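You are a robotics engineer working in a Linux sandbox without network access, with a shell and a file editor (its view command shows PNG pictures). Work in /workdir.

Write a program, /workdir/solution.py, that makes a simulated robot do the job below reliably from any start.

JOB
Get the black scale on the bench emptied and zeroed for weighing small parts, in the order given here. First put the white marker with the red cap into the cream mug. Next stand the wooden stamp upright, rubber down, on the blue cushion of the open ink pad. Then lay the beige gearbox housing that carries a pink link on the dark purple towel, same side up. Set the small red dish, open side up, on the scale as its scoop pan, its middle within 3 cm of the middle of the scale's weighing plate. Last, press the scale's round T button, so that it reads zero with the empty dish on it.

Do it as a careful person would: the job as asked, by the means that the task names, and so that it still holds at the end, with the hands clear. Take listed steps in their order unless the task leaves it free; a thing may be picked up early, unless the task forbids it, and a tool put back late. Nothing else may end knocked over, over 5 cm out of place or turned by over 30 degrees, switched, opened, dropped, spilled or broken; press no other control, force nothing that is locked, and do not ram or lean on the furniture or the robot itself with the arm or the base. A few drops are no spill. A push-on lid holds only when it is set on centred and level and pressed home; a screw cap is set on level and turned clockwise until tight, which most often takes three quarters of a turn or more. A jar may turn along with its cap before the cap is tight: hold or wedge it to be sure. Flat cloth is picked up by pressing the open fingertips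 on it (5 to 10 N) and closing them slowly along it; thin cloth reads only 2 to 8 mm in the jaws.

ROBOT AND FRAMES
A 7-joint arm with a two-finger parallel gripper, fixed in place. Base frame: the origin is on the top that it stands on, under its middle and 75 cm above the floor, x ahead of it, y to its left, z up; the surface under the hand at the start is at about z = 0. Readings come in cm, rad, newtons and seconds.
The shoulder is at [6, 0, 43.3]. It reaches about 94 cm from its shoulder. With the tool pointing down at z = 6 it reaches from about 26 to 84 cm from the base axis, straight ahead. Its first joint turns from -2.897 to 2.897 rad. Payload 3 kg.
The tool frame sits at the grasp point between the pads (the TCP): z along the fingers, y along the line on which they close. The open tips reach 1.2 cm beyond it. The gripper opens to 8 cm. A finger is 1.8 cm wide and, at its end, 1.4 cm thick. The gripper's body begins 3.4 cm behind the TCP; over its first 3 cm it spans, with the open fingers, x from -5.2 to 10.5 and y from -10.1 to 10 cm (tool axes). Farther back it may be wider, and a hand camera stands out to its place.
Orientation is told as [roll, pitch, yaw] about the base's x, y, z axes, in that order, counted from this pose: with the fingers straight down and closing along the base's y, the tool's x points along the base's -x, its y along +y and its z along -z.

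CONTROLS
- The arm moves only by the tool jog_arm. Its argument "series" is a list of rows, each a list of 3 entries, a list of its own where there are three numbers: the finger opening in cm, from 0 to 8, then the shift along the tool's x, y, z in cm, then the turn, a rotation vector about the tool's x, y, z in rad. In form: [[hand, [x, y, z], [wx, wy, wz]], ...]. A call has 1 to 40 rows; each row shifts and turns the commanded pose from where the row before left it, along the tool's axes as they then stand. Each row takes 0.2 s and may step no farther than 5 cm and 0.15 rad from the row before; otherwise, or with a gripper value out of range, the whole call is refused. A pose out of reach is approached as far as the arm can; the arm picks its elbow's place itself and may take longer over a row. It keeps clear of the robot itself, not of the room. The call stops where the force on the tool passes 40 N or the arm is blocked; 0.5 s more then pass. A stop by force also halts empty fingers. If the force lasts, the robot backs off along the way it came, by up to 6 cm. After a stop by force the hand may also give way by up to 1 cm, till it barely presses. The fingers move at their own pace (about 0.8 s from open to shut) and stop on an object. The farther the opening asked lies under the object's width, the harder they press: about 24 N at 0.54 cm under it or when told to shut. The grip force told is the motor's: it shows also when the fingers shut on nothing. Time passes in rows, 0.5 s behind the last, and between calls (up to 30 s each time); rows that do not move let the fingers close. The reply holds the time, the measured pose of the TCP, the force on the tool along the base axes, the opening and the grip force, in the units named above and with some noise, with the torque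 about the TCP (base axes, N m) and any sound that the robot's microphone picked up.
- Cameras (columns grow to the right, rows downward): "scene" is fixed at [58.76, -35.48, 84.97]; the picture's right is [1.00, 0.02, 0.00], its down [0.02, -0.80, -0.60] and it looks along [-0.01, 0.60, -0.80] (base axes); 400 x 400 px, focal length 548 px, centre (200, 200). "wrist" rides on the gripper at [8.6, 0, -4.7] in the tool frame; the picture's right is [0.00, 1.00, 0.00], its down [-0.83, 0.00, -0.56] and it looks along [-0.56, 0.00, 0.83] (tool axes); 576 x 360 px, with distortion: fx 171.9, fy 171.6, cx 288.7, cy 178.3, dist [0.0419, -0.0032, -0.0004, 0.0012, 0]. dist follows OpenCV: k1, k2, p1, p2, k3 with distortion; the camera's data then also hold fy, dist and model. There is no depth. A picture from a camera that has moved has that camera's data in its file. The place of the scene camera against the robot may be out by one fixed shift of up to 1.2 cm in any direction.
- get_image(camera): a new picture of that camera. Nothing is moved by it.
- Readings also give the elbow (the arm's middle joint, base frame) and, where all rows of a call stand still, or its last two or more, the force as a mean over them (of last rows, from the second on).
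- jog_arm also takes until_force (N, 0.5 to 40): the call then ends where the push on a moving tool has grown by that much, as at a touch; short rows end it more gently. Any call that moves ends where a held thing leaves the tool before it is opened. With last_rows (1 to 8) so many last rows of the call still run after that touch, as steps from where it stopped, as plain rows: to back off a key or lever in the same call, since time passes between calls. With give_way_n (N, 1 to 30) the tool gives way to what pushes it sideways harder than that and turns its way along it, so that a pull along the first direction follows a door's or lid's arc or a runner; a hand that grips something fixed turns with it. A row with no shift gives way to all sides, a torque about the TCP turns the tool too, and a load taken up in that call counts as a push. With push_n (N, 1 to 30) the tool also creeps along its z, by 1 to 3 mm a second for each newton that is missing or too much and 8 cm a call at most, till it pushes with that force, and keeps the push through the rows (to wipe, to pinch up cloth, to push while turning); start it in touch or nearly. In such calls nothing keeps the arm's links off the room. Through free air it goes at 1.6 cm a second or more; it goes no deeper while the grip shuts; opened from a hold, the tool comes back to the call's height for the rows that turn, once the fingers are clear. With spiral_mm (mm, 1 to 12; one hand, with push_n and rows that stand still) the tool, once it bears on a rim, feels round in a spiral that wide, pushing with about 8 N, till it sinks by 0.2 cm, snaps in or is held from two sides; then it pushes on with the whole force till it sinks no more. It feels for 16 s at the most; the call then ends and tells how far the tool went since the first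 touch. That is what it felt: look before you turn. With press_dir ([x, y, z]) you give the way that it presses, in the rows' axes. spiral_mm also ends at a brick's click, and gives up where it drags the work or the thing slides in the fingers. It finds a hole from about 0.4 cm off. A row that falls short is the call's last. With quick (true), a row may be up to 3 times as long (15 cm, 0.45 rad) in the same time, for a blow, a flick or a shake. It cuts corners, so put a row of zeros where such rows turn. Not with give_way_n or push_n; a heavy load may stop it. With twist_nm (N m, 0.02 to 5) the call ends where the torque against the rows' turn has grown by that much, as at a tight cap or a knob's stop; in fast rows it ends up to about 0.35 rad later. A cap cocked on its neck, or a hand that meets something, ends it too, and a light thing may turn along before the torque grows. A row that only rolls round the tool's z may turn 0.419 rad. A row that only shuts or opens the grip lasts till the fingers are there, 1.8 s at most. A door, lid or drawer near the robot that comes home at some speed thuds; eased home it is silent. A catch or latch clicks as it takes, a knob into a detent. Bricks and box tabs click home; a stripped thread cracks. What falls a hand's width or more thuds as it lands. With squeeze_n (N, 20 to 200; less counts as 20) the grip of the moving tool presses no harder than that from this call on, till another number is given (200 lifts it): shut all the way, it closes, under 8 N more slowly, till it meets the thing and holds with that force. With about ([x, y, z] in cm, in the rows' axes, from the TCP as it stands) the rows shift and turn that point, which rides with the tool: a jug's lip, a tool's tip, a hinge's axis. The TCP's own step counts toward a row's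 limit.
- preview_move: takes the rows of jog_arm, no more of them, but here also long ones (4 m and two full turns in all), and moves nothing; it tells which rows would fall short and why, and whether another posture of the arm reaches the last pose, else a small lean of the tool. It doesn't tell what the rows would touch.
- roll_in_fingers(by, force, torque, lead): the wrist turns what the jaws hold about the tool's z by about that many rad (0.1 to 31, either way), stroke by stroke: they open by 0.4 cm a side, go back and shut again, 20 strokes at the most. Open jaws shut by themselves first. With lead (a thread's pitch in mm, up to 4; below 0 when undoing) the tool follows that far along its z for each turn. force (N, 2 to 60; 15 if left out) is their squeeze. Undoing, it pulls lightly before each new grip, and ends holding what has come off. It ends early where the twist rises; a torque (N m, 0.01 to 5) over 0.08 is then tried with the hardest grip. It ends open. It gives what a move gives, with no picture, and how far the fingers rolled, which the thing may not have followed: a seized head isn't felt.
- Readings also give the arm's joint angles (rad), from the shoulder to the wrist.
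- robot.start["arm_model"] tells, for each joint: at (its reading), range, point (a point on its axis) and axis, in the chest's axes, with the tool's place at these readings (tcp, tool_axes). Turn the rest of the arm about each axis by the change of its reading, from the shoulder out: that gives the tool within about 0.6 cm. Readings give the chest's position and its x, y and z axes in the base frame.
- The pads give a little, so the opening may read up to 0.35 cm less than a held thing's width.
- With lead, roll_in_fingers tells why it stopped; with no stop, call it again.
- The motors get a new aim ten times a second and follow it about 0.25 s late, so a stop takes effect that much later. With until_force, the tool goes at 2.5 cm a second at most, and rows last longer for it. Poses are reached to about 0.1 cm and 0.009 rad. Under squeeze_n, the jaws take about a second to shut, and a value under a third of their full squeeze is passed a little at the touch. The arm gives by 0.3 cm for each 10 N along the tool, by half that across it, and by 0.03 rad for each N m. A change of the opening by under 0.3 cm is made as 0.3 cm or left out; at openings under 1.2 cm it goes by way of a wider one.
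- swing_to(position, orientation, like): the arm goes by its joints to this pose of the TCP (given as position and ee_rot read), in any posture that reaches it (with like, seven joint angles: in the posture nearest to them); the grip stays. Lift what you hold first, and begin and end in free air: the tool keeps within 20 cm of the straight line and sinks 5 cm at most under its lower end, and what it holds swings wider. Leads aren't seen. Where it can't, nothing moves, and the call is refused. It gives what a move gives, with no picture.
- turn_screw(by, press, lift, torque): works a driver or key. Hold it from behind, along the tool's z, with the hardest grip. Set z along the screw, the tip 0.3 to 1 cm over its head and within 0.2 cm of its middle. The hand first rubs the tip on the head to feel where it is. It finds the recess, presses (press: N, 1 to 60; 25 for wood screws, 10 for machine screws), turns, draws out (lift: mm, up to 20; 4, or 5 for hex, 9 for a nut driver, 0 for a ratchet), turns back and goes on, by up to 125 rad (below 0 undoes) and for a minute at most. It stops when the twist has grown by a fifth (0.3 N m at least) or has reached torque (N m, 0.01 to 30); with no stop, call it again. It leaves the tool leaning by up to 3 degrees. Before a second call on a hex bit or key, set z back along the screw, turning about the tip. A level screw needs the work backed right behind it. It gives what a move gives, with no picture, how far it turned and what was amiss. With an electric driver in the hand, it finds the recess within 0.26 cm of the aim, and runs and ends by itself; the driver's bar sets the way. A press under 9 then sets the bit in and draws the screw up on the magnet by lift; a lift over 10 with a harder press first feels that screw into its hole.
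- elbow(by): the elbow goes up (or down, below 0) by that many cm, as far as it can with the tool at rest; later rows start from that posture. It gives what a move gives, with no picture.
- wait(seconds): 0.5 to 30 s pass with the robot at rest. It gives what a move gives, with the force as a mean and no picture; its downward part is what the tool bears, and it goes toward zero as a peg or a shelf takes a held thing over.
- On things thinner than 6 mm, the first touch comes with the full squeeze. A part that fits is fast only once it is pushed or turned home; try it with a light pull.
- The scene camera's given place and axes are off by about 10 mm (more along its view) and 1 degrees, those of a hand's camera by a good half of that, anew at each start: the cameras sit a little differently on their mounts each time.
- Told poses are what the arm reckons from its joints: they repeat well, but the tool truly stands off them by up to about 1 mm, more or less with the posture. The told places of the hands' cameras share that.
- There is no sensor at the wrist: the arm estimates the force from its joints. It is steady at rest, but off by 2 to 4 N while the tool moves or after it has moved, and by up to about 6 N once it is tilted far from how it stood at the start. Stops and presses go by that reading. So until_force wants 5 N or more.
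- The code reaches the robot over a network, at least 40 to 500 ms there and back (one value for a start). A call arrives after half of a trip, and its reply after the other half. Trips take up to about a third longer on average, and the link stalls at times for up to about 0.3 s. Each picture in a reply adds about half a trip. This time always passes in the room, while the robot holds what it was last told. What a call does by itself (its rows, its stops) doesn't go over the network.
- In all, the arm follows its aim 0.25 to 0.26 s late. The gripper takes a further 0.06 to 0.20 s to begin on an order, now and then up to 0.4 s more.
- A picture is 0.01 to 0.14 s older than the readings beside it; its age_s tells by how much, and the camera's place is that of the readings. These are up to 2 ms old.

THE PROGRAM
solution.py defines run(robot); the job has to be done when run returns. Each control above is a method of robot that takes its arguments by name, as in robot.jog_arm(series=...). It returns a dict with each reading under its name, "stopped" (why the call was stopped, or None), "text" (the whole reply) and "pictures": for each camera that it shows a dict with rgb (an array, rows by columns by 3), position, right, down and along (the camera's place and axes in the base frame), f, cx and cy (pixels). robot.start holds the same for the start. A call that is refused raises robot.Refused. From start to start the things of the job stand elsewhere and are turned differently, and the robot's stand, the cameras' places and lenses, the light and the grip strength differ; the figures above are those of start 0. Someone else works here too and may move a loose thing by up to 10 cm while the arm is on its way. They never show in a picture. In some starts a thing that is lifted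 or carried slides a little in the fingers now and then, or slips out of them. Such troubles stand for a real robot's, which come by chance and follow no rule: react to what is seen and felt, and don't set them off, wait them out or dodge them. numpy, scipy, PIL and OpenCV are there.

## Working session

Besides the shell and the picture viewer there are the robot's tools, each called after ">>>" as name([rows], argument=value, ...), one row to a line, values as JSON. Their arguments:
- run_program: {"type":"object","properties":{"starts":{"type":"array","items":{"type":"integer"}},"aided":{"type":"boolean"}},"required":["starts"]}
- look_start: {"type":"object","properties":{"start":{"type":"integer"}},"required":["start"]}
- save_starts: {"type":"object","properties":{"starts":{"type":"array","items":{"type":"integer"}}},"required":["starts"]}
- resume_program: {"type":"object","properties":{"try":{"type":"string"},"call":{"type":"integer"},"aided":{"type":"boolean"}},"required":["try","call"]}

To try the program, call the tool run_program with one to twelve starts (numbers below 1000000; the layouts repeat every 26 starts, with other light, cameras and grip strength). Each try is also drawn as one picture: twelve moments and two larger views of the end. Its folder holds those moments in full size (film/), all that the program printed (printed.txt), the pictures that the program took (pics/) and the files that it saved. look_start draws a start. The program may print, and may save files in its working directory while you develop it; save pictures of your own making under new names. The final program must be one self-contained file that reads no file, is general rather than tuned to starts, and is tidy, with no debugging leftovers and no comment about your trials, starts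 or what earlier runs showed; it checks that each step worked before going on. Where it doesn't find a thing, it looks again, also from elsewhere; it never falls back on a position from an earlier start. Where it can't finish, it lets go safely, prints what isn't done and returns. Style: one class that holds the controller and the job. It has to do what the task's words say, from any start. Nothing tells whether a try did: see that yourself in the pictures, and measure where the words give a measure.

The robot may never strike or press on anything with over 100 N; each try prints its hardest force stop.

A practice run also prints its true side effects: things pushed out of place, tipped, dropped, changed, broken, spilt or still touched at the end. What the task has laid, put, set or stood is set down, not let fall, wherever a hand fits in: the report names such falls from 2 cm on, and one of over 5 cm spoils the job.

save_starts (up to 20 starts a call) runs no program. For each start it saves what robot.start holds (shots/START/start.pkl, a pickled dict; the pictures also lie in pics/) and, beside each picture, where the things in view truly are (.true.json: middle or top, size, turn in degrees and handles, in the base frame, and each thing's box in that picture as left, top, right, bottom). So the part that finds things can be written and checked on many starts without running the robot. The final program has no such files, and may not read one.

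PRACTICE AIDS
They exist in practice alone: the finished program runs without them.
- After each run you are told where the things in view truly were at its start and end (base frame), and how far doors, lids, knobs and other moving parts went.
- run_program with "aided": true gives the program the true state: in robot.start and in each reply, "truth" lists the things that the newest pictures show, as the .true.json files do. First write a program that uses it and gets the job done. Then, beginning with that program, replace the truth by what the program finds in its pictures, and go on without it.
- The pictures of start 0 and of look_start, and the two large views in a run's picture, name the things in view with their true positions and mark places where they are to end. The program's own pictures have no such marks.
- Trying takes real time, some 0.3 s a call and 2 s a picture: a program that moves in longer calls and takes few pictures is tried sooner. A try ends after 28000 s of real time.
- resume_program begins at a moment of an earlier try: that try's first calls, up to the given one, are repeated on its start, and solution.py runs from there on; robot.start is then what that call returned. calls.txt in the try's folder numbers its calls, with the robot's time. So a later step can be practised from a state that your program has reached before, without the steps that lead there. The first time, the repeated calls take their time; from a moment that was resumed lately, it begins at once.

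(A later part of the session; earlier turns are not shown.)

```bash
cd /workdir && cat src/p2_robot.py
```

```text
class ScaleJob:
    """The controller and the job."""

    def __init__(self, robot):
        self.robot = robot
        self.state = robot.start
        self.arm = {key: np.array(value, float) for key, value in robot.start["arm_model"].items()}
        self.chest = pose(robot.start["chest position"], np.array(robot.start["chest axes"]).T)
        self.opening = 8.0
        self.things = {}
        self.sightings = {}
        self.held = None
        self.in_hand = None
        self.load_bias = pose()
        self.grasp = None
        self.picked_at = None
        self.setbacks = {}
        self.handled = set()
        self.first_scene = None
        self.calibrated = False
        self.camera_offset, self.camera_mount = pose(), pose()
        self.bench_greys = {"wrist": [], "scene": []}
        self.hand_points = np.vstack([skin(part, 1.3) for part in HAND])

    # ------------------------------------------------------------------ the arm

    @property
    def tool(self):
        return pose(self.state["position"], Rotation.from_euler("xyz", self.state["ee_rot"]).as_matrix()) @ DOWN

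    @property
    def joints(self):
        return np.array(self.state["joint angles"], float)

    @staticmethod
    def fingers(opening):
        """The convex parts of both fingers."""
        parts = []
        for side in (-1, 1):
            inner = side * opening / 2
            tip, neck, root = (block((-half, half), (inner, inner + side * thickness), span) for half, thickness, span
                               in ((0.95, 1.42, (-0.5, 1.2)), (1.0, 1.42, (-2.0, -0.5)), (1.05, 2.65, (-3.6, -2.0))))
            neck.points[:20, 1] += side * 1.2
            parts += [tip, neck, root]
        return parts

    def forward(self, joints):
        """For rows of joint angles: the tool's poses, the joints' axes and a point on each axis."""
        frame = np.tile(self.chest, (len(joints), 1, 1))
        axes, points = [], []
        for axis, point, angles in zip(self.arm["axis"], self.arm["point"], (joints - self.arm["at"]).T):
            axis = axis / np.linalg.norm(axis)
            axes.append(frame[:, :3, :3] @ axis)
            points.append(frame[:, :3, :3] @ point + frame[:, :3, 3])
            step = np.tile(np.eye(4), (len(joints), 1, 1))
            step[:, :3, :3] = Rotation.from_rotvec(np.outer(angles, axis)).as_matrix()
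            step[:, :3, 3] = point - step[:, :3, :3] @ point
            frame = frame @ step
        return frame @ pose(self.arm["tcp"], self.arm["tool_axes"].T), np.stack(axes, 1), np.stack(points, 1)

    @staticmethod
    def heading(tools):
        """The azimuth of tool poses about the shoulder, and the wrist's spin against it."""
        upright = tools @ DOWN
        azimuth = np.arctan2(tools[..., 1, 3] - SHOULDER[1], tools[..., 0, 3] - SHOULDER[0])
        yaw = np.arctan2(upright[..., 1, 0] - upright[..., 0, 1], upright[..., 0, 0] + upright[..., 1, 1])
        return azimuth, (yaw - azimuth + 0.75 * np.pi) % (2 * np.pi) - 0.75 * np.pi

    def to_polar(self, tool):
        """A tool pose as azimuth, radius and height about the shoulder, the wrist's spin and two leans."""
        azimuth, spin = self.heading(tool)
        lean = rotation_vector(yawed(-azimuth) @ tool @ DOWN @ yawed(-spin))[:2]
        return np.array([azimuth, np.linalg.norm(tool[:2, 3] - SHOULDER), tool[2, 3], spin, *lean])

    @staticmethod
    def from_polar(azimuth, radius, height, spin, *lean):
        return pose((*SHOULDER, height), (0, 0, azimuth)) @ pose((radius, 0, 0), (*lean, 0)) @ yawed(spin) @ DOWN

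    def solve(self, tools):
        """Joint angles, elbow up, for some tool poses, and their margin to the joints' ends (-1 out of reach)."""
        low, high = self.arm["range"].T
        azimuth, spin = self.heading(tools)
        joints = np.tile([0, 0.6, 0, 1.8, 0, 0.6, 0], (len(tools), 1))
        joints[:, 0], joints[:, 6] = azimuth, -spin
        for turn in range(45):
            frames, axes, points = self.forward(joints)
            error = np.hstack([(tools - frames)[:, :3, 3] / 30, rotation_vector(tools @ np.linalg.inv(frames))])
            rates = np.concatenate([np.cross(axes, frames[:, None, :3, 3] - points) / 30, axes], 2)
            pull = joints * (0, 0, -0.2 * (turn < 25), 0, 0, 0, 0)
            rest = error[..., None] - rates.transpose(0, 2, 1) @ pull[..., None]
            step = (rates @ np.linalg.solve(rates.transpose(0, 2, 1) @ rates + 2e-3 * np.eye(6), rest))[..., 0] + pull
            joints = np.clip(joints + step / np.maximum(1, np.abs(step).max(1, keepdims=True) / 0.3), low, high)
        margin = np.minimum(joints - low, high - joints).min(1)
        return joints, np.where(np.linalg.norm(error, axis=1) < 0.002, margin, -1.0)

    # ------------------------------------------------------------------ keeping clear

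    def obstacles(self, *but):
        known = [(place, part) for name, place in self.things.items() if name not in but for part in SHAPES[name]]
        return [(pose(), STAND), *known]

    def finger_points(self, opening):
        return np.vstack([part.points[np.arange(40) % 5 == 2] for part in self.fingers(opening)])

    def headroom(self, tools, floor):
        """How far each tool pose must rise for the hand and its load to pass over a floor and the known things."""
        points = [self.hand_points, self.finger_points(self.grasp.width if self.held else self.opening)]
        if self.held:
            points += [apply(self.in_hand, skin(part, 1.3)) for part in SHAPES[self.held]]
        points = apply(tools, np.vstack(points))
        rise = floor - points[..., 2].min(1)
        for place, part in self.obstacles(self.held):
            level = points * (1, 1, 0) + apply(place, part.middle) * (0, 0, 1)
            lack = apply(place, part.points)[:, 2].max() + 1.5 - points[..., 2]
            rise = np.maximum(rise, np.where(distance(place, part, level) < 2.0, lack, 0).max(1))
        return np.maximum(rise, 0)

    def raised(self, tool, floor=0.0):
        return above(tool, self.headroom(tool[None], floor)[0])

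    def strain(self, tools):
        """The cost of tool poses for their lean and their nearness to the arm's limits; endless out of reach."""
        cost = np.where(tools[:, 2, 2] < -0.35, 2.0 * (1 + tools[:, 2, 2]), np.inf)
        cost += ramp(np.linalg.norm(tools[:, :2, 3] - SHOULDER, axis=1), 33, 22) ** 2
        for stretch, beyond in ((0.0, np.inf), (0.006, 1.0)):
            left = np.flatnonzero(np.isfinite(cost))
            if len(left):
                trials = tools[left]
                trials[:, :2, 3] += stretch * (trials[:, :2, 3] - SHOULDER)
                margin = self.solve(trials)[1]
                cost[left] += np.where(margin < 0.04, beyond, ramp(margin, 0.35, 0.04) ** 2)
        return cost

    def crowding(self, tools, opening, name):
        """The cost of tool poses at a thing for their nearness to all else; endless if the hand would touch."""
        cost = ramp(apply(tools, self.hand_points)[..., 2].min(1), 9.0, 3.0) ** 2
        tips = np.vstack([skin(part, 0.6) for part in self.fingers(opening)])
        for points, least, ample, weight in ((tips, 0.1, 0.9, 1.5), (self.hand_points, 0.5, 3.0, 3.0)):
            points = apply(tools, points)
            gaps = np.array([points[..., 2].min(1)] + [distance(*part, points).min(1) for part in self.obstacles(name)])
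            cost += np.where(gaps < least, np.inf, weight * ramp(gaps, ample, least) ** 2).sum(0)
        return cost

    # ------------------------------------------------------------------ moving

    def jog(self, rows, **options):
        """Run rows; tells why they were stopped, if they were. Raises if the load has left the hand."""
        self.state = self.robot.jog_arm(series=[[self.opening, *row] for row in rows], **options)
        shut = self.held and self.state["gripper_width"] < 0.5 * self.grasp.width - 0.2
        if shut or self.held and "left the tool" in str(self.state["stopped"]):
            name, self.held = self.held, None
            self.things[name] = self.tool @ self.in_hand
            self.sightings.pop(name, None)
            raise RuntimeError(f"the {name} slipped out of the fingers")
        return self.state["stopped"]

    def grip(self, opening):
        self.opening = opening
        self.jog([STILL] * 3)

    def move(self, path, pace=None, **options):
        """Go through some tool poses by at most pace cm a row, easing in and out; tells why it ended early."""
        pace = pace or (2.5 if self.held else 4.5)
        path = np.array([self.tool, *path])
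        sizes = [max(np.array(gap(a, b)) / (pace, min(0.14, 0.04 * pace))) + 1e-6 for a, b in zip(path, path[1:])]
        marks = np.cumsum([0, *sizes])
        for ends in np.lib.stride_tricks.sliding_window_view(np.linspace(0, marks[-1], int(marks[-1] / 35) + 2), 2):
            steps = np.r_[0, 0.3, 0.7, np.ones(max(0, int(np.ptp(ends)) - 1)), 0.7, 0.3]
            times = np.minimum(ends[0] + np.ptp(ends) * np.cumsum(steps) / steps.sum(), marks[-1])
            turns = Slerp(marks, Rotation.from_matrix(path[:, :3, :3]))(times).as_matrix()
            places = np.transpose([np.interp(times, marks, path[:, axis, 3]) for axis in range(3)])
            frames = [self.tool, *(pose(*pair) for pair in zip(places[1:], turns[1:]))]
            changes = [np.linalg.inv(a) @ b for a, b in zip(frames, frames[1:])]
            rows = [[change[:3, 3].tolist(), rotation_vector(change).tolist()] for change in changes]
            if self.jog(rows + [STILL], **options):
                return self.state["stopped"]
            if np.any(np.array(gap(self.tool, frames[-1])) > (1.5, 0.08)):
                return OUT_OF_REACH
        return None

    def route(self, goal):
        """Tool poses that lead round the shoulder to a goal, high enough to clear everything."""
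        start, end = self.to_polar(self.tool), self.to_polar(goal)
        count = int((np.abs(end - start) * (max(start[1], end[1]), 1, 1, 12, 12, 12)).sum() / 2.5) + 2
        path = np.array([self.from_polar(*polar) for polar in np.linspace(start, end, count)])
        heights = np.pad(path[:, 2, 3] + self.headroom(path, LOAD_FLOOR if self.held else HAND_FLOOR), 1, "edge")
        heights = np.max([heights[:-2], heights[1:-1], heights[2:]], 0)
        path[:, 2, 3] = np.minimum(np.maximum.accumulate(heights), np.maximum.accumulate(heights[::-1])[::-1])
        return path

    def travel(self, goal, exact=True):
        """Rise clear of everything and go to a tool pose, by way of an easy posture if the arm's reach demands it."""
        azimuth, _, height, spin = self.to_polar(goal)[:4]
        for stop in (goal, self.raised(self.from_polar(azimuth, 58.0, height, spin, 0, 0), HAND_FLOOR), goal):
            path = self.route(stop)
            if path[0, 2, 3] > self.tool[2, 3] + 1.0:
                self.move(path[:1])
            hindrance = self.move([*path, stop])
            if hindrance not in (None, OUT_OF_REACH):
                raise RuntimeError(f"the arm was held up on its way ({hindrance})")
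            self.untwist()
            if stop is goal and (hindrance is None or not exact and gap(self.tool, goal)[0] < 8):
                return
        if exact:
            raise RuntimeError("a pose was out of the arm's reach")

    def untwist(self):
        """Bring the elbow back over the arm's plane if it has wandered off, when there is room to do so."""
        if abs(self.joints[2]) < 0.7 or self.held or self.headroom(self.tool[None], HAND_FLOOR - 1)[0] > 0:
            return
        tool = self.tool
        high = self.raised(tool, HAND_FLOOR + 10)
        (joints,), (margin,) = self.solve(high[None])
        if margin > 0 and not self.move([high]):
            with suppress(self.robot.Refused):
                self.state = self.robot.swing_to(position=self.state["position"], orientation=self.state["ee_rot"],
                                                 like=joints.tolist())
            self.move([tool])

    def settle(self, goal):
        """Take up the last millimetres to a tool pose close by."""
        for _ in range(3):
            if np.all(np.array(gap(self.tool, goal)) < (0.12, 0.012)):
                return
            self.move([goal], 1.0)
        if np.any(np.array(gap(self.tool, goal)) > (0.35, 0.04)):
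            raise RuntimeError("the arm fell short of its pose")

    def lower(self, goal, force=6.0):
        """Go down to a tool pose, slowly at the end, and stop at a touch; tells the height that is left."""
        for height, pace in ((1.2, 0.5), (0.0, 0.15)):
            if self.tool[2, 3] > goal[2, 3] + height and self.move([above(goal, height)], pace, until_force=force):
                break
        return self.tool[2, 3] - goal[2, 3]
```

```bash
cd /workdir && cat src/p3_vision.py src/p4_find.py
```

```text
    # ------------------------------------------------------------------ pictures

    def picture(self, camera="wrist"):
        for view in sum(self.sightings.values(), []):
            view.maps.clear()
        return self.make_view(camera, self.robot.get_image(camera=camera)["pictures"][camera])

    def make_view(self, camera, data):
        """A picture with its camera's pose, the robot's state, and its colours against the bench's grey."""
        axes = Rotation.from_matrix(np.array([data["right"], data["down"], data["along"]]).T).as_matrix()
        view = SimpleNamespace(camera=camera, rgb=np.asarray(data["rgb"]), told=pose(data["position"], axes),
                               focal=np.array([data["f"], data.get("fy", data["f"])]),
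                               centre=np.array([data["cx"], data["cy"]]), dist=np.array(data.get("dist", np.zeros(5))),
                               tool=self.tool, hidden=self.robot_parts(camera))
        self.aim(view)
        image = cv2.resize(view.rgb.astype(np.float32), None, fx=ZOOM, fy=ZOOM, interpolation=cv2.INTER_LINEAR)
        image = cv2.GaussianBlur(image, (0, 0), 0.5 * ZOOM)
        points = self.grid(SHOULDER, 95, 1.0, 0.0)
        near = np.linalg.norm(points - view.pose[:3, 3], axis=-1) < 2.2 * view.pose[2, 3]
        usable = near & self.in_reach(points) & (points[..., 0] > 0) & (self.sample(view, view.free, points) > 0.9)
        greys, known, level = self.sample(view, image, points)[usable], self.bench_greys[camera], 0.0
        if len(greys) > 300:
            light = greys.min(1)
            low, high = np.percentile(light, [65, 93])
            known.append(np.median(greys[(light >= low) & (light <= high)], axis=0))
            level = known[-1][1]
        grey = np.median(sorted(known, key=min)[-5:], axis=0) if known else np.full(3, 170, np.float32)
        view.image = image / (grey * max(level / grey[1], 0.75)).astype(np.float32)
        return view

    def robot_parts(self, camera):
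        """The corners of the convex parts of the robot that may stand in a camera's way."""
        parts = self.fingers(self.state["gripper_width"])
        parts += [block((1.0, 2.2), (-10, 10), (-4.5, -3.4))] if camera == "wrist" else HAND
        corners = [apply(self.tool, part.points) for part in parts]
        if camera == "scene":
            joints = [(*SHOULDER, 10.0), *self.forward(self.joints[None])[2][0, 1:]]
            ball = solid([(-7.0, 3.5), (-3.5, 7.0), (3.5, 7.0), (7.0, 3.5)]).points
            corners += [STAND.points] + [np.vstack([ball + a, ball + b]) for a, b in zip(joints, joints[1:])]
        return corners

    def aim(self, view, hide_load=True):
        """Give a view its corrected camera pose and mask the pixels that the robot and its load hide."""
        view.pose, border = view.told, 2
        if view.camera == "wrist":
            view.pose, border = self.camera_offset @ view.told @ self.camera_mount, 4 if self.calibrated else 20
        free = np.ones(np.array(view.rgb.shape[:2]) * ZOOM, np.uint8)
        load = [apply(view.tool @ self.in_hand, part.points + 0.2 * np.sign(part.points - part.middle))
                for part in (SHAPES[self.held] if self.held and hide_load else [])]
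        for points in view.hidden + load:
            if ((points - view.pose[:3, 3]) @ view.pose[:3, 2]).min() > 0.5:
                cv2.fillConvexPoly(free, cv2.convexHull(self.project(view, points).astype(np.int32)), 0)
        view.free = cv2.erode(free, np.ones((2 * border * ZOOM + 1,) * 2, np.uint8)).astype(np.float32)
        view.maps = {}

    @staticmethod
    def project(view, points):
        """The pixels, in the enlarged picture, at which points show."""
        local = (points - view.pose[:3, 3]) @ view.pose[:3, :3]
        flat = local[..., :2] / np.maximum(local[..., 2:], 1e-3)
        square = (flat ** 2).sum(-1, keepdims=True)
        k1, k2, p1, p2 = view.dist[:4]
        inner = np.minimum(square, 5.0)
        bent = flat * (1 + k1 * inner + k2 * inner ** 2)
        bent += (2 * flat * (flat @ (p2, p1))[..., None] + square * (p2, p1)) * (square < 5.0)
        return (np.clip(bent, -9, 9) * view.focal + view.centre + 0.5) * ZOOM - 0.5

    def sample(self, view, image, points):
        """An enlarged picture's values at a grid of points; zero outside the picture."""
        pixels = self.project(view, points).astype(np.float32)
        return cv2.remap(image, pixels[..., 0], pixels[..., 1], cv2.INTER_LINEAR)

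    @staticmethod
    def grid(middle, half, step, height):
        """A level grid of points, laid out like a map: columns along x, rows against y."""
        half_x, half_y = np.broadcast_to(half, 2)
        x, y = np.meshgrid(np.arange(-half_x, half_x, step), np.arange(half_y, -half_y, -step))
        return np.stack([x + middle[0], y + middle[1], np.full_like(x, height)], -1)

    @staticmethod
    def in_reach(points):
        on_stand = (np.abs(points[..., :2] - STAND.middle[:2]) < STAND.half[:2]).all(-1)
        return (np.linalg.norm(points[..., :2] - SHOULDER, axis=-1) < 98) & ~on_stand & (points[..., 0] > -15)

    @staticmethod
    def evidence(view, colour):
        """For each pixel: up to 1 where it has the colour, down to -1 where not, 0 where the robot hides it."""
        if colour in view.maps:
            return view.maps[colour]
        red, green, blue = cv2.split(view.image)
        value = np.maximum(np.maximum(red, green), blue)
        chroma = value - np.minimum(np.minimum(red, green), blue)
        hue = np.degrees(np.arctan2(1.732 * (green - blue), 2 * red - green - blue))
        saturation = chroma / (value + 0.02)
        tinted = ramp(saturation, 0.2, 0.35) * ramp(chroma, 0.08, 0.16)

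        def band(quantity, low, high, edge):
            return ramp(quantity, low - edge, low + edge) * ramp(quantity, high + edge, high - edge)

        member = {
            "black": lambda: ramp(value, 0.62, 0.42) * (1 - tinted),
            "red": lambda: band(hue, -6, 14, 3) * ramp(saturation, 0.4, 0.52) * ramp(chroma, 0.1, 0.3),
            "pink": lambda: band(hue, -22, 8, 5) * ramp(saturation, 0.2, 0.35) * ramp(value, 0.6, 0.8),
            "purple": lambda: band(hue, -28, 10, 4) * band(saturation, 0.22, 0.5, 0.04) * ramp(value, 0.85, 0.75),
            "wood": lambda: band(hue, 19, 32.5, 2) * ramp(saturation, 0.22, 0.4) * ramp(chroma, 0.07, 0.2),
            "beige": lambda: band(hue, 31.5, 42, 2) * ramp(saturation, 0.16, 0.3) * ramp(chroma, 0.06, 0.18),
            "cream": lambda: band(hue, 35, 52, 3) * band(saturation, 0.165, 0.5, 0.035) * ramp(chroma, 0.03, 0.07),
            "white": lambda: ramp(red - blue, 0.02, 0.06) * ramp(saturation, 0.26, 0.18) * ramp(value, 0.45, 0.65),
            "green": lambda: band(hue, 50, 120, 5) * ramp(green - blue, 0.02, 0.05) * ramp(value, 0.35, 0.5),
            "blue": lambda: band(hue, -155, -122, 5) * ramp(saturation, 0.2, 0.4) * ramp(chroma, 0.12, 0.3),
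        }[colour]()
        against = 1 - {"black": 1.0, "white": 0.0}.get(colour, 0.6) * tinted
        view.maps[colour] = ((member - (1 - member) * against) * view.free).astype(np.float32)
        return view.maps[colour]

    # ------------------------------------------------------------------ calibration

    def calibrate(self, views, middle):
        """Correct the hand camera's mount so that rays to the same features meet; tells if enough of them do."""
        step, half, height = 0.12, 26, 2.0
        points = self.grid(middle, half, step, height)
        sift = cv2.SIFT_create(1200, contrastThreshold=0.02)
        features = []
        for view in views:
            grey = np.clip(self.sample(view, view.image.mean(2), points) * 180, 0, 255).astype(np.uint8)
            near = np.linalg.norm(points - view.pose[:3, 3], axis=-1) < 2 * (view.pose[2, 3] - height)
            mask = (near & (self.sample(view, view.free, points) > 0.99)).astype(np.uint8)
            keys, marks = sift.detectAndCompute(grey, cv2.erode(mask, np.ones((9, 9), np.uint8)))
            if len(keys) > 10:
                places = points[0, 0] + (np.array([(*key.pt, 0) for key in keys]) - 0.25) * (step, -step, 0)
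                rays = (places - view.pose[:3, 3]) @ view.pose[:3, :3]
                features.append(SimpleNamespace(
                    told=view.told, places=places, rays=rays / np.linalg.norm(rays, axis=1, keepdims=True),
                    marks=marks / np.linalg.norm(marks, axis=1, keepdims=True),
                    angles=np.radians([key.angle for key in keys])))
        pairs = []
        for a, b in combinations(features, 2):
            unlike = np.sqrt(np.maximum(0, 2 - 2 * a.marks @ b.marks.T))
            unlike[np.linalg.norm(a.places[:, None] - b.places, axis=2) > 4.5] = 2
            unlike[np.cos(a.angles[:, None] - b.angles) < 0.9] = 2
            best, ranked = unlike.argmin(1), np.sort(unlike, 1)
            sure = (ranked[:, 0] < np.minimum(0.5, 0.75 * ranked[:, 1])) & (unlike.argmin(0)[best] == range(len(best)))
            pairs.append((a.told, a.rays[sure], b.told, b.rays[best[sure]]))

        def misses(change):
            mount, result = pose(change[:3], change[3:]), [np.zeros(1)]
            for told_a, rays_a, told_b, rays_b in pairs:
                a, b = told_a @ mount, told_b @ mount
                normal = np.cross(rays_a @ a[:3, :3].T, rays_b @ b[:3, :3].T)
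                span = np.linalg.norm(a[:3, 3] - middle) + np.linalg.norm(b[:3, 3] - middle)
                result.append(normal @ (b - a)[:3, 3] / np.linalg.norm(normal, axis=1) / span)
            return np.concatenate(result)

        def residuals(change, tolerance):
            miss = misses(change) / tolerance
            return np.r_[np.sign(miss) * np.sqrt(np.log1p(miss ** 2)), change / usual]

        change, usual = np.zeros(6), np.repeat([0.6, 0.012], 3)
        for tolerance in (0.01, 0.003, 0.001):
            change = least_squares(residuals, change, x_scale=usual, args=(tolerance,)).x
        offset = np.mean([view.told[:3, 3] - apply(view.tool, CAMERA_IN_TOOL) for view in views], axis=0)
        self.camera_offset, self.camera_mount = pose(-offset), pose(change[:3], change[3:])
        self.calibrated = (np.abs(misses(change)) < 0.002).sum() >= 50
        for view in views:
            self.aim(view)
        return self.calibrated

    # ------------------------------------------------------------------ fitting shapes

    @staticmethod
    def descend(cost, start, size):
        simplex = np.vstack([start, start + size * np.eye(len(start))])
        options = {"initial_simplex": simplex, "xatol": size / 15, "fatol": np.inf, "maxfev": 50 * len(start)}
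        return minimize(cost, start, method="Nelder-Mead", options=options).x

    def silhouette(self, view, parts, place, border=0):
        """The window of the picture in which some parts of a thing show, and their mask in it."""
        pixels = self.project(view, apply(place, np.vstack([part.points for part in parts])))
        size = view.free.shape[::-1]
        low = np.clip(pixels.min(0).astype(int) - border - 1, 0, size)
        high = np.clip(pixels.max(0).astype(int) + border + 2, 0, size)
        mask = np.zeros((high - low)[::-1], np.uint8)
        if mask.size:
            pixels = np.rint((pixels - low) * 16).astype(np.int32)
            for corners in np.split(pixels, np.cumsum([len(part.points) for part in parts])[:-1]):
                cv2.fillConvexPoly(mask, cv2.convexHull(corners), 1, shift=4)
        return np.s_[low[1]:high[1], low[0]:high[0]], mask

    @staticmethod
    def by_colour(name):
        colours = dict.fromkeys(part.colour for part in SHAPES[name] if part.colour)
        return [(colour, [part for part in SHAPES[name] if part.colour == colour]) for colour in colours]

    def overlap(self, name, place, views):
        """The evidence for a thing's colours, summed over its outline in the pictures."""
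        total = 0.0
        for view, (colour, parts) in product(views, self.by_colour(name)):
            window, mask = self.silhouette(view, parts, place)
            if mask.size:
                total += cv2.mean(self.evidence(view, colour)[window], mask)[0] * cv2.countNonZero(mask)
        return total

    def quality(self, name, place, views, in_view=0.35):
        """How much of its outline a thing's colours fill, less how much they spill over; None if it is out of view."""
        results = []
        for view in views:
            pixels_per_cm = ZOOM * view.focal[0] / np.linalg.norm(place[:3, 3] - view.pose[:3, 3])
            inner, outer = int(0.15 * pixels_per_cm) + 2, int(0.9 * pixels_per_cm) + 4
            fills = []
            for colour, parts in self.by_colour(name):
                window, mask = self.silhouette(view, parts, place, outer)
                corners = self.project(view, apply(place, parts[0].points)).astype(np.float32)
                free = view.free[window] > 0
                if mask[free].sum() <= in_view * max(mask.sum(), cv2.contourArea(cv2.convexHull(corners))):
                    break
                seen = self.evidence(view, colour)[window]
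                outside = cv2.distanceTransform(1 - mask, cv2.DIST_L2, 3)
                around = seen[free & (outside > inner) & (outside <= outer)]
                spill = (around > 0.3).mean() if around.size and colour not in ("white", "purple") else 0.0
                inside = seen[free & (mask > 0)]
                fills.append(min((inside > -0.05).mean(), 2.5 * (inside > 0).mean()) - spill)
            if fills:
                results.append(np.mean(fills))
        return float(np.mean(results)) if results else None

    def fit(self, name, place, views, freedoms=(0, 1, 5), frame=None, sizes=(0.8, 0.25)):
        """Move a thing along some freedoms of a frame (shifts 0 to 2, turns 3 to 5) till it fits the pictures best."""
        if frame is None:
            frame = pose(apply(place, SHAPES[name][0].middle))
        inner = np.linalg.inv(frame) @ place

        def moved(amounts):
            change = np.zeros(6)
            change[list(freedoms)] = amounts
            return frame @ pose(change[:3], change[3:] / 5) @ inner

        amounts = np.zeros(len(freedoms))
        for size in sizes:
            amounts = self.descend(lambda trial: -self.overlap(name, moved(trial), views), amounts, size)
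        return moved(amounts)

    def support(self, name, point):
        """The height of the known top under a point."""
        for other, half, height in (("scale", (11.0, 8.5), SCALE_TOP), ("pad", (5.5, 3.6), CUSHION_TOP),
                                    ("towel", (11.0, 11.0), TOWEL_TOP)):
            if other in self.things and name in TARGETS:
                if (np.abs(apply(np.linalg.inv(self.things[other]), point)[:2]) < half).all():
                    return height
        return 0.0

    def seeds(self, name, views, middle, radius, count):
        """The spots within a radius of the middle that stand out most in a thing's main colour."""
        main, step = SHAPES[name][0], 0.4
        height = apply(RESTS[name][0], main.middle)[2] + self.support(name, (*middle[:2], 0))
        points = self.grid(middle, radius + 8, step, height)
        colour = sum(self.sample(view, np.maximum(self.evidence(view, main.colour), 0), points) for view in views)
        colour /= np.maximum(1, sum(self.sample(view, view.free, points) for view in views))
        width = 0.7 * np.sqrt(np.prod(np.sort(main.half)[1:])) / step
        contrast = cv2.GaussianBlur(colour, (0, 0), width) - cv2.GaussianBlur(colour, (0, 0), 2 * width)
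        peaks = (contrast == cv2.dilate(contrast, np.ones((7, 7)))) & (contrast > 0.04) & self.in_reach(points)
        peaks &= np.linalg.norm(points[..., :2] - middle[:2], axis=-1) < radius
        spots = list(points[peaks][np.argsort(-contrast[peaks])[:count]])
        return spots or [np.array([*middle[:2], height])]

    def search(self, name, views, middle=SHOULDER, radius=98, count=6):
        """The poses, best first and each with its quality, in which a resting thing fits the pictures."""
        main, found = SHAPES[name][0], []

        def laid(rest, spot, angle, anchor=main.middle):
            place = yawed(angle) @ rest
            place[:2, 3] += (spot - apply(place, anchor))[:2]
            place[2, 3] += self.support(name, place[:3, 3])
            return place

        def score(place):
            return self.overlap(name, place, views)

        for spot, rest in product(self.seeds(name, views, middle, radius, count), RESTS[name]):
            trials = [laid(rest, spot, angle) for angle in (0.0, 1.05, 2.1)]
            if rest is not RESTS[name][0]:
                trials = [laid(rest, spot, angle, part.middle)
                          for angle, part in product(np.arange(16) * np.pi / 8, SHAPES[name])]
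            place = max((self.fit(name, trial, views, sizes=(1.5,)) for trial in sorted(trials, key=score)[-3:]),
                        key=score)
            spot, start = apply(place, main.middle), rotation_vector(place @ np.linalg.inv(rest))[2]
            place = max((laid(rest, spot, start + angle) for angle in np.arange(48) * np.pi / 24), key=score)
            place = self.fit(name, place, views, sizes=(0.6, 0.2))
            if self.in_reach(place[:3, 3]):
                found.append((self.quality(name, place, views) or 0.0, place))
        return sorted(found, key=lambda item: -item[0])


    def propped(self, name, place, views):
        """The pose that fits the pictures best if a thing lies askew, as over an edge, rather than level."""
        points = np.vstack([skin(part, 0.8) for part in SHAPES[name]])
        for freedoms in ((0, 1, 2, 3, 4) if name == "marker" else range(6),) * 2:
            place = self.fit(name, place, views, freedoms, place @ pose(points.mean(0)), (0.7, 0.3))
            lift = max(self.support(name, point) - point[2] for point in apply(place, points))
            place = self.fit(name, above(place, lift if lift > -0.6 else 0.0), views, sizes=(0.3,))
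        return place

    def marked(self, name, place, views):
        """The pose turned so that the thing's mark lies on its +x side; None if it lacks that mark."""
        if name not in MARKS:
            return place
        colour, middle, half, least = MARKS[name]
        patch = self.grid(middle, half, 0.2, middle[2])

        def share(trial):
            return max((self.sample(view, self.evidence(view, colour), apply(trial, patch)) > 0.2).mean()
                       for view in views)

        best = max(place, place @ yawed(np.pi), key=share)
        return best if share(best) >= least else None

    # ------------------------------------------------------------------ finding things

    def look(self, spot, spin=None, tilt=0.0, span=26.0):
        """Take a picture of a spot from about span cm, with the wrist's spin and outward tilt near those asked."""
        azimuth = np.arctan2(*(spot[:2] - SHOULDER)[::-1])
        spin = np.clip(self.heading(self.tool)[1], -1.2, 2.9) if spin is None else spin
        sight = CAMERA_IN_TOOL + span * np.array([-0.37, 0.45 if self.held else 0.0, 0.93])
        tools = np.array([pose(spot, (0, 0, azimuth)) @ pitched(-tilt - change) @ yawed(spin) @ DOWN @ pose(-sight)
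                          for change in sorted(np.arange(-0.8, 0.81, 0.1), key=abs)])
        tools[:, 2, 3] += self.headroom(tools, LOAD_FLOOR if self.held else HAND_FLOOR)
        usable = (self.solve(tools)[1] > 0.2) & (np.linalg.norm(tools[:, :2, 3] - SHOULDER, axis=1) > 32)
        if usable.any():
            self.travel(tools[usable][0], exact=False)
        return self.picture()

    def second_look(self, spot):
        """Take a picture of a spot with the wrist a quarter turn from where it is."""
        spin = self.heading(self.tool)[1]
        return self.look(spot, spin - 1.5 if spin > 0.8 else spin + 1.5)

    def spots(self, name):
        """Where to look for a thing: where it was, where the scene camera shows its like, then all over the bench."""
        if name in self.things:
            yield self.things[name][:3, 3] * (1, 1, 0)
        likes = self.search(name, [self.picture("scene")]) + self.search(name, [self.first_scene])
        yield from (place[:3, 3] for quality, place in sorted(likes, key=lambda like: -like[0]) if quality > FAIR_FIT)
        for radius, azimuths in ((72, np.arange(-1.2, 1.3, 0.4)), (42, np.arange(1.9, -1.6, -0.55))):
            yield from (self.from_polar(azimuth, radius, 0, 0, 0, 0)[:3, 3] for azimuth in azimuths)

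    def recognise(self, name, views, spot, radius):
        """Note a thing's pose if the pictures show it well within a radius of a spot; tells if they do."""
        for quality, place in self.search(name, views, spot, radius, 4):
            if name in self.handled and quality > 0.25 and len(views) > 1:
                askew = self.propped(name, place, views)
                if self.overlap(name, askew, views) > 1.06 * abs(self.overlap(name, place, views)):
                    quality, place = self.quality(name, askew, views) or 0.0, askew
            place = self.marked(name, place, views) if quality > GOOD_FIT else None
            if place is not None:
                self.things[name], self.sightings[name] = place, views[-3:] if name in (*TARGETS, "towel") else []
                return True
        return False

    def locate(self, name):
        """Find a thing with the hand camera, from two sides."""
        visited = []
        for spot in self.spots(name):
            if all(np.linalg.norm((spot - other)[:2]) > 6 for other in visited):
                visited.append(spot)
                view = self.look(spot)
                for quality, place in self.search(name, [view], spot, 22, 4)[:2]:
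                    if quality > FAIR_FIT and self.inspect(name, apply(place, SHAPES[name][0].middle), view):
                        return
        raise LookupError(f"the {name} was not found")

    def inspect(self, name, spot, view):
        """Take more pictures of what may be the thing at a spot; tells if it is. The first ones calibrate the camera."""
        if self.calibrated:
            views = [view, self.second_look(spot)]
            return self.recognise(name, views, spot, 6) or self.recognise(name, [views[1], self.second_look(spot)], spot, 6)
        views = [self.look(spot + shift, spin, tilt, span) for shift, spin, tilt, span in (
            ((0, 5, 0), 0.0, 0.1, 30), ((-5, 0, 0), 1.5, 0.4, 24), ((3, -5, 0), 1.57, -0.1, 32),
            ((0, 0, 0), 3.0, 0.45, 23), ((-3, 3, 0), 3.0, 0.0, 28))]
        if not (self.calibrate(views, spot) and self.recognise(name, views, spot, 8)):
            self.calibrated = False
        for other in TARGETS if self.calibrated else ():
            self.recognise(other, views, spot, 20)
        return self.calibrated

    def still_there(self, name, view):
        """Whether a new picture shows a thing where it was; if so, it refines the pose of a thing to be taken."""
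        old = self.things[name]
        if name not in TARGETS:
            return (self.quality(name, old, [view], in_view=0.02) or 0.0) > 0.55
        new = self.fit(name, old, [view])
        if np.any(np.array(gap(old, new)) > (1.0, 0.2)) or (self.quality(name, new, [view]) or 0.0) < FAIR_FIT:
            return False
        self.sightings[name] = [*self.sightings[name][-2:], view]
        self.things[name] = self.fit(name, old, self.sightings[name], sizes=(0.4, 0.2))
        return True

    def others_moved(self, name, view):
        """Whether a picture shows that things next to this one were moved; it notes their new poses."""
        moved = False
        for other in set(self.sightings) - {name, "towel"}:
            old = self.things[other]
            quality = self.quality(other, old, [view]) if gap(old, self.things[name])[0] < 25 else None
            if quality is not None and quality < FAIR_FIT and self.recognise(other, [view], old[:3, 3], 13):
                moved = True
        return moved
```

```bash
cd /workdir && cat src/p5_job.py src/p6_steps.py
```

```text
    # ------------------------------------------------------------------ choosing grasps and goals

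    @staticmethod
    def grasps(name):
        """The ways to take a thing: the tool's pose in its frame, the opening, the width held and a cost."""
        found = []

        def add(frame, tilt, flip, opening, width, cost):
            tool = frame @ pitched(-tilt) @ yawed(flip) @ DOWN
            found.append(SimpleNamespace(index=len(found), tool=tool, opening=opening, width=width, cost=cost))

        def tip_depth(tilt):
            return 1.2 * np.cos(tilt) + 0.95 * abs(np.sin(tilt))

        half_turns, tilts = (0.0, np.pi), (0.0, -0.3, 0.3, -0.6, 0.6)
        if name == "marker":
            for end, reach, tilt, flip, opening in product(half_turns, (3.9, 4.6), (0.2, 0.4, 0.6, 0.78), half_turns,
                                                           (2.5, 3.4)):
                frame = pitched(-np.pi / 2) @ yawed(end) @ pose((-reach, 0, tip_depth(tilt) - 0.78))
                add(frame, tilt, flip, opening, 1.9, 0.15 * (flip == 0) + 0.5 * (opening < 3) + 0.1 * (reach > 4))
        elif name == "stamp":
            tilts = (0.0, 0.25, 0.5, 0.68, 0.84, 1.13, 1.2, 1.57)
            for angle, tilt, flip in product(np.arange(24) * np.pi / 12, tilts, half_turns):
                frame = pose((0, 0, KNOB_HEIGHT), (0, 0, angle)) @ pose((-0.3 * np.sin(tilt) ** 2, 0, 0))
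                add(frame, tilt, flip, 5.5, 3.0, 0.0)
        elif name == "housing":
            for tilt, flip in product(tilts, half_turns):
                add(pose((-1.0, 0, 0.7 + tip_depth(tilt))), tilt, flip, 8.0, 5.15, abs(tilt))
        else:
            for tilt, flip in product(tilts, half_turns):
                height = 0.85 + tip_depth(tilt)
                add(pose((0, 0, height)), tilt, flip, 8.0, 6.9, abs(tilt))
                for quarter, wall in enumerate((3.33, 4.83, 3.33, 4.83)):
                    frame = yawed(quarter * np.pi / 2) @ pose((0, wall, height), (-0.11, 0, 0))
                    add(frame, tilt, flip, 2.8, 0.25, 0.6 + abs(tilt))
        return found

    def goals(self, name):
        """The poses in which a thing may end, and their costs."""
        target, angles, found = self.things[TARGETS[name]], np.arange(24) * np.pi / 12, []
        if name == "marker":
            for angle, (lean, height), end in product(angles, ((0.1, 0.5), (0.3, 0.5), (0.25, 1.5)), (0.0, np.pi)):
                foot = target @ yawed(angle) @ pose((-4.3 * np.tan(lean), 0, MUG_FLOOR + height), (0, lean, 0))
                found.append((foot @ pose((0, 0, MARKER_HALF), (end, 0, 0)), lean + 2 * height))
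        elif name == "stamp":
            for angle, end, shift in product((0.0, -0.15, 0.15, -0.3, 0.3), (0.0, np.pi), (0.0, -0.9, 0.9)):
                found.append((target @ pose((shift, 0, CUSHION_TOP), (0, 0, angle + end)), 2 * abs(angle) + abs(shift)))
        elif name == "housing":
            found = self.flat_spots(angles)
        else:
            found = [(target @ pose(PLATE, (0, 0, angle)), 0.2 * abs(np.sin(2 * angle))) for angle in angles]
        return np.array([place for place, _ in found]), np.array([cost for _, cost in found])

    def waysides(self, name):
        """Free poses on the scale's plate from which a thing can be taken anew, and their costs."""
        points, found = np.vstack([skin(part, 1.0) for part in SHAPES[name]]), []
        for x, y, angle, rest in product((-7.5, -4, 0), (-4, 0, 4), np.arange(12) * np.pi / 6, RESTS[name][:2]):
            place = self.things["scale"] @ pose((x, y, SCALE_TOP), (0, 0, angle)) @ rest
            spread = apply(place, points)
            on_plate = distance(self.things["scale"], SHAPES["scale"][0], spread * (1, 1, 0) + (0, 0, 1.7)).max() < 0
            room = min(distance(*part, spread + (0, 0, 0.5)).min() for part in self.obstacles(name, "scale"))
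            if on_plate and room > 1.0:
                radial = abs(place[:2, 2] @ (place[:2, 3] - SHOULDER)) / np.linalg.norm(place[:2, 3] - SHOULDER)
                found.append((place, 10 * (place[2, 2] < 0.9) + 3 * radial + 2 * ramp(room, 6, 1)))
        return np.array([place for place, _ in found]).reshape(-1, 4, 4), np.array([cost for _, cost in found])

    def flat_spots(self, angles):
        """For each heading of the housing, the smoothest spot near the towel's middle, and its cost."""
        middle, step = self.things["towel"][:3, 3], 0.25
        points, roughness = self.grid(middle, 15, step, TOWEL_TOP), []
        for view in self.sightings["towel"]:
            shade = cv2.GaussianBlur(np.log(self.sample(view, view.image.mean(2), points) + 0.05), (0, 0), 0.4 / step)
            slope = np.minimum(np.hypot(*np.gradient(shade, step)), 0.4)
            slope[self.sample(view, self.evidence(view, "purple"), points) < -0.3] = 0.6
            roughness.append(np.where(self.sample(view, view.free, points) > 0.9, slope, 0.2))
        roughness = np.maximum(np.mean(roughness, 0) - 0.07, 0)
        footprint = self.grid((0.25, -0.25), (6.5, 3.25), 0.5, 0)

        def cost(place):
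            x, y, _ = np.rint((apply(place, footprint) - points[0, 0]).T / step).astype(int)
            return 80 * roughness[-y, x].mean() + 0.02 * np.sum((place[:3, 3] - middle)[:2] ** 2)

        shifts = [(x, y, TOWEL_TOP + 0.7) for x, y in product(np.arange(-5, 5.1), repeat=2) if np.hypot(x, y) <= 5]
        places = [min((pose(middle + shift, (0, 0, angle)) for shift in shifts), key=cost) for angle in angles]
        return [(place, cost(place)) for place in places]

    def plan(self, name, place, grasps, costs, goals):
        """Of some grasps on a thing at a place, with their costs: the best, and its best goal. None if there is none."""
        holds = np.array([grasp.tool for grasp in grasps])[:, None]
        ends = goals[0] @ holds
        totals = costs[:, None] + goals[1] + 0.08 * np.abs(self.heading(ends)[1] - self.heading(place @ holds)[1])
        totals[np.isfinite(totals)] += self.strain(ends[np.isfinite(totals)])
        best, least = None, np.inf
        for index in np.argsort(totals.min(1, initial=np.inf)):
            left = np.flatnonzero(totals[index] < least)
            if len(left):
                total = totals[index, left] + self.crowding(ends[index, left], grasps[index].opening, name)
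                if total.min() < least:
                    best, least = (grasps[index], goals[0][left[total.argmin()]]), total.min()
        return best

    def best_grasp(self, name, goals):
        """The grasp with which a thing is best both taken and brought to one of the goals, with that goal, or None."""
        grasps = self.grasps(name)
        tools = np.array([self.things[name] @ grasp.tool for grasp in grasps])
        costs = np.array([grasp.cost + self.setbacks.get((name, grasp.index), 0.0) for grasp in grasps])
        costs += np.where(np.abs(tools[:, 2, 1]) < 0.35, self.strain(tools) + 5 * tools[:, 2, 1] ** 2, np.inf)
        for opening in {grasp.opening for grasp in grasps}:
            same = np.isfinite(costs) & [grasp.opening == opening for grasp in grasps]
            costs[same] += self.crowding(tools[same], opening, name)
        return self.plan(name, self.things[name], grasps, costs, goals)

    # ------------------------------------------------------------------ picking and placing

    def pick(self, name, grasp):
        """Take a thing with a grasp, watching it while the hand comes down."""
        self.grasp = grasp
        self.opening = self.grasp.opening
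        self.setbacks[name, self.grasp.index] = self.setbacks.get((name, self.grasp.index), 0.0) + 0.3
        self.travel(self.raised(self.things[name] @ self.grasp.tool, HAND_FLOOR))
        for _ in range(2):
            view = self.picture()
            if not self.still_there(name, view) or self.others_moved(name, view):
                self.sightings.pop(name)
                raise RuntimeError(f"the {name} or a thing beside it was moved")
            hover = self.raised(self.things[name] @ self.grasp.tool)
            self.move([hover], 2.0)
        self.settle(hover)
        self.picked_at = self.things[name]
        self.sightings.pop(name)
        self.handled.add(name)
        if self.lower(self.picked_at @ self.grasp.tool) > 0.4:
            raise RuntimeError(f"the fingers met something on their way down to the {name}")
        self.grip(0.0)
        if abs(self.state["gripper_width"] - self.grasp.width + 0.1) > 0.6:
            raise RuntimeError(f"the fingers did not close on the {name}")
        self.held, self.in_hand, self.load_bias = name, np.linalg.inv(self.grasp.tool), pose()
        view = self.picture()
        self.load_bias = np.linalg.inv(view.tool @ self.in_hand) @ self.seen_load(view)
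        self.move([above(self.tool, 2.5)], 0.8)

    def border_match(self, view, place):
        """How well the borders of the marker's two red ends, at a pose, match a picture."""
        along = np.r_[np.arange(-7.4, -5.3, 0.05), np.arange(0.95, 2.95, 0.05), np.arange(5.8, 7.6, 0.05)]
        eye = apply(np.linalg.inv(place), view.pose[:3, 3])
        around = np.arctan2(eye[1], eye[0]) + np.linspace(-0.8, 0.8, 5)[:, None]
        points = np.stack(np.broadcast_arrays(0.92 * np.cos(around), 0.92 * np.sin(around), along), -1)
        red = np.median(self.sample(view, self.evidence(view, "red"), apply(place, points)), 0) > 0
        return 0.05 * red @ np.where((np.abs(along) < 6.7) & ((along < -5.95) | (along > 1.95)), 1, -1)

    def seen_load(self, view):
        """The pose in which the load shows in a picture, as it may have swung or sunk between the pads."""
        name = self.held
        seen = expected = view.tool @ self.in_hand @ self.load_bias
        self.aim(view, hide_load=False)
        if name == "marker":
            grip = pose((0, 0, self.grasp.tool[2, 3]))
            trials = [expected @ grip @ pitched(turn) @ np.linalg.inv(grip) for turn in np.arange(-0.48, 0.49, 0.015)]
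            seen = max(trials, key=lambda trial: self.border_match(view, trial) - 1.2 * gap(expected, trial)[1])
        elif name != "stamp":
            trial = self.fit(name, expected, [view], (2, 4), view.tool, (0.6, 0.2))
            if np.all(np.array(gap(expected, trial)) < (2.5, 0.5)) and (self.quality(name, trial, [view]) or 0) > 0.55:
                seen = trial
        self.aim(view)
        return seen

    def check_load(self, view):
        """Correct the load's pose in the fingers by how it differs from its first picture; tells if it has slid."""
        in_hand = np.linalg.inv(view.tool) @ self.seen_load(view) @ np.linalg.inv(self.load_bias)
        slid = np.any(np.array(gap(self.in_hand, in_hand)) > (0.35, 0.05))
        if slid:
            self.in_hand = in_hand
        return slid

    def put(self, name, target, goals):
        """Carry the held thing to the best of some goals, see that their target is still there, and set it down."""
        for _ in range(3):
            hold = SimpleNamespace(tool=np.linalg.inv(self.in_hand), opening=self.grasp.opening)
            found = self.plan(name, self.tool @ self.in_hand, [hold], np.zeros(1), goals)
            if found is None:
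                self.put_back()
                raise RuntimeError(f"the {name} can't be brought to its place as it is held")
            hover = self.raised(found[1] @ hold.tool, LOAD_FLOOR)
            self.travel(hover)
            view = self.picture()
            slid = self.check_load(view)
            if not self.still_there(target, view) and not self.still_there(target, self.glance(target, hover)):
                self.sightings.pop(target)
                raise RuntimeError(f"the {target} is not where it was")
            if not slid:
                break
        self.set_down(found[1], 2.8 if name == "housing" else 1.5)

    def glance(self, name, hover):
        """Take a picture of a thing from beside the load, and return to a tool pose."""
        view = self.look(apply(self.things[name], SHAPES[name][0].middle), span=20)
        self.travel(hover)
        return view

    def set_down(self, place, slack):
        """Lower the held thing to a pose and let go once it rests there, or by at most slack cm higher."""
        tool = place @ np.linalg.inv(self.in_hand)
        hover = self.raised(tool)
        self.move([hover], 1.5)
        self.settle(hover)
        if self.lower(above(tool, -0.3)) > slack + 0.3:
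            raise RuntimeError(f"the {self.held} met something on its way down")
        self.let_go()

    def let_go(self):
        """Open the fingers a little and lift them clear."""
        if self.held:
            self.things[self.held], self.held = self.tool @ self.in_hand, None
        if self.grasp:
            self.grip(min(self.grasp.width + 1.4, 8.0))
        self.move([above(self.tool, 4.0)], 1.0)
        self.move([self.raised(self.tool, HAND_FLOOR)], 3.0)
        self.opening = 8.0

    def put_back(self):
        """Return the held thing to where it was taken."""
        self.in_hand = np.linalg.inv(self.grasp.tool)
        self.travel(self.raised(self.picked_at @ self.grasp.tool, LOAD_FLOOR))
        self.set_down(self.picked_at, 2.0)

    def in_place(self, name):
        """Whether the hand camera shows a thing where it is to end."""
        target = self.things[TARGETS[name]]
        if name == "marker":
            return self.marker_in_mug()
        self.locate(name)
        local = np.linalg.inv(target) @ self.things[name]
        if name == "stamp":
            return local[2, 2] > 0.9 and (np.abs(apply(local, SHAPES[name][-1].points)[:, :2]) < (4.9, 3.0)).all()
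        if name == "housing":
            return np.linalg.norm(local[:2, 3]) < 7.5
        return np.linalg.norm(local[:2, 3] - PLATE[:2]) < 1.8

    def marker_in_mug(self):
        """Whether two pictures agree that one of the marker's red ends stands over the mug's rim."""
        self.things["stowed marker"] = mug = self.things["mug"]
        spot = apply(mug, (0, 0, 8.0))
        views = [self.look(spot, span=20), self.second_look(spot)]
        points = np.vstack([self.grid(spot, 5.5, 0.2, height) for height in np.arange(10.5, 14.1, 0.3)])
        if (np.min([self.sample(view, self.evidence(view, "red"), points) for view in views], 0) > 0.5).sum() > 30:
            del self.things["marker"]
            return True
        del self.things["stowed marker"]
        return False

    def advance(self, name):
        """Take a thing to its place or, failing that, to where it can be taken better; tells if it is the former."""
        target = TARGETS[name]
        for other in ("scale", "mug", "pad", target, name):
            if other not in self.sightings and other != self.held:
                self.locate(other)
        if self.held:
            self.put(name, target, self.goals(name))
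            return True
        for support, choices in ((target, self.goals), ("scale", self.waysides)):
            goals = choices(name)
            found = self.best_grasp(name, goals)
            if found:
                self.pick(name, found[0])
                self.put(name, support, goals)
                return choices == self.goals
        self.sightings.pop(name)
        raise RuntimeError(f"there is no way to take the {name}")

    def transfer(self, name):
        """Bring a thing to its place, starting anew after each mishap."""
        for _ in range(TRIES):
            try:
                if self.advance(name):
                    if self.in_place(name):
                        self.sightings.pop(name, None)
                        return
                    self.sightings.pop(TARGETS[name])
                    print(f"The {name} did not come to rest in its place.")
            except RuntimeError as mishap:
                print(f"Starting anew, since {mishap}.")
                if not self.held and self.opening == 0:
                    self.let_go()
                    if name == "marker" and gap(self.things[name], self.things["mug"])[0] < 22 and self.marker_in_mug():
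                        return
        raise LookupError(f"the {name} could not be brought to its place")

    # ------------------------------------------------------------------ zeroing the scale

    def press_button(self, force):
        """Press the T button with the shut fingers."""
        tools = np.array([self.things["scale"] @ pose(BUTTON, (0, 0, angle)) @ DOWN @ pose((0, 0, -1.2))
                          for angle in np.arange(8) * np.pi / 4])
        outward = tools[:, :3, 0] @ self.things["scale"][:3, 0]
        costs = self.strain(tools) + self.crowding(tools, 0.0, "scale") + outward
        self.opening = 0.0
        self.travel(self.raised(tools[costs.argmin()], HAND_FLOOR))
        if not self.still_there("scale", self.picture()):
            self.sightings.pop("scale")
            raise RuntimeError("the scale was moved")
        hover = above(tools[costs.argmin()], 2.0)
        self.move([hover], 2.0, until_force=10.0)
        self.settle(hover)
        self.lower(above(hover, -2.55), force)
        self.move([hover], 1.0)

    def reads_zero(self):
        """Whether the display shows "0 g": a tall hollow ring, then a small one with a tail, and nothing more."""
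        display, step = self.things["scale"] @ pose(DISPLAY, (0, 0, np.pi / 2)), 0.05
        x, y = self.grid((0, 0), (2.3, 0.8), step, 0)[..., :2].transpose(2, 0, 1)
        strokes = [np.exp(-((np.hypot((x - middle[0]) / half[0], (y - middle[1]) / half[1]) - 1) / 0.4) ** 2)
                   for middle, half in (((-1.0, 0.1), (0.38, 0.62)), ((0.85, -0.05), (0.42, 0.45)))]
        strokes.append(np.exp(-((x - 1.25) / 0.17) ** 2) * (y < 0.4))
        template = np.max(strokes, 0).astype(np.float32)
        self.opening = 8.0
        for tilt in (0.0, 0.35):
            view = self.look(display[:3, 3], tilt=tilt, span=20)
            grey = self.sample(view, view.image.mean(2), apply(display, self.grid((0, 0), (2.8, 1.3), step, 0)))
            ink = cv2.morphologyEx(grey, cv2.MORPH_BLACKHAT, np.ones((25, 25), np.uint8))
            if cv2.matchTemplate(ink, template, cv2.TM_CCOEFF_NORMED).max() > 0.78:
                return True
        return False

    def tare(self):
        """Zero the scale with the dish on it."""
        for force in (7.0, 10.0, 14.0, 14.0):
            try:
                if "scale" not in self.sightings:
                    self.locate("scale")
                self.press_button(force)
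                if self.reads_zero():
                    return
            except RuntimeError as mishap:
                print(f"Starting anew, since {mishap}.")
        raise LookupError("the scale does not read zero")

    # ------------------------------------------------------------------ the job

    def run(self):
        left = ["marker into the mug", "stamp onto the ink pad", "housing onto the towel", "dish onto the scale",
                "zeroing the scale"]
        try:
            self.first_scene = self.make_view("scene", self.robot.start["pictures"]["scene"])
            for name in TARGETS:
                self.transfer(name)
                left.pop(0)
            self.tare()
            print("Done: the scale is emptied and reads zero with the dish on it.")
        except (LookupError, RuntimeError, self.robot.Refused) as failure:
            print(f"Stopped, since {failure}. Not done: {', '.join(left)}.")
            self.give_up()

    def give_up(self):
        """Set down what the hand holds, and lift the hand clear."""
        with suppress(RuntimeError, self.robot.Refused):
            if self.held:
                self.put_back()
        with suppress(RuntimeError, self.robot.Refused):
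            if self.held:
                self.travel(self.from_polar(self.to_polar(self.tool)[0], 50.0, self.tool[2, 3], 0.0, 0.0, 0.0))
                self.lower(above(self.tool, 1.5 - self.tool[2, 3]))
            self.let_go()


def run(robot):
    ScaleJob(robot).run()
```

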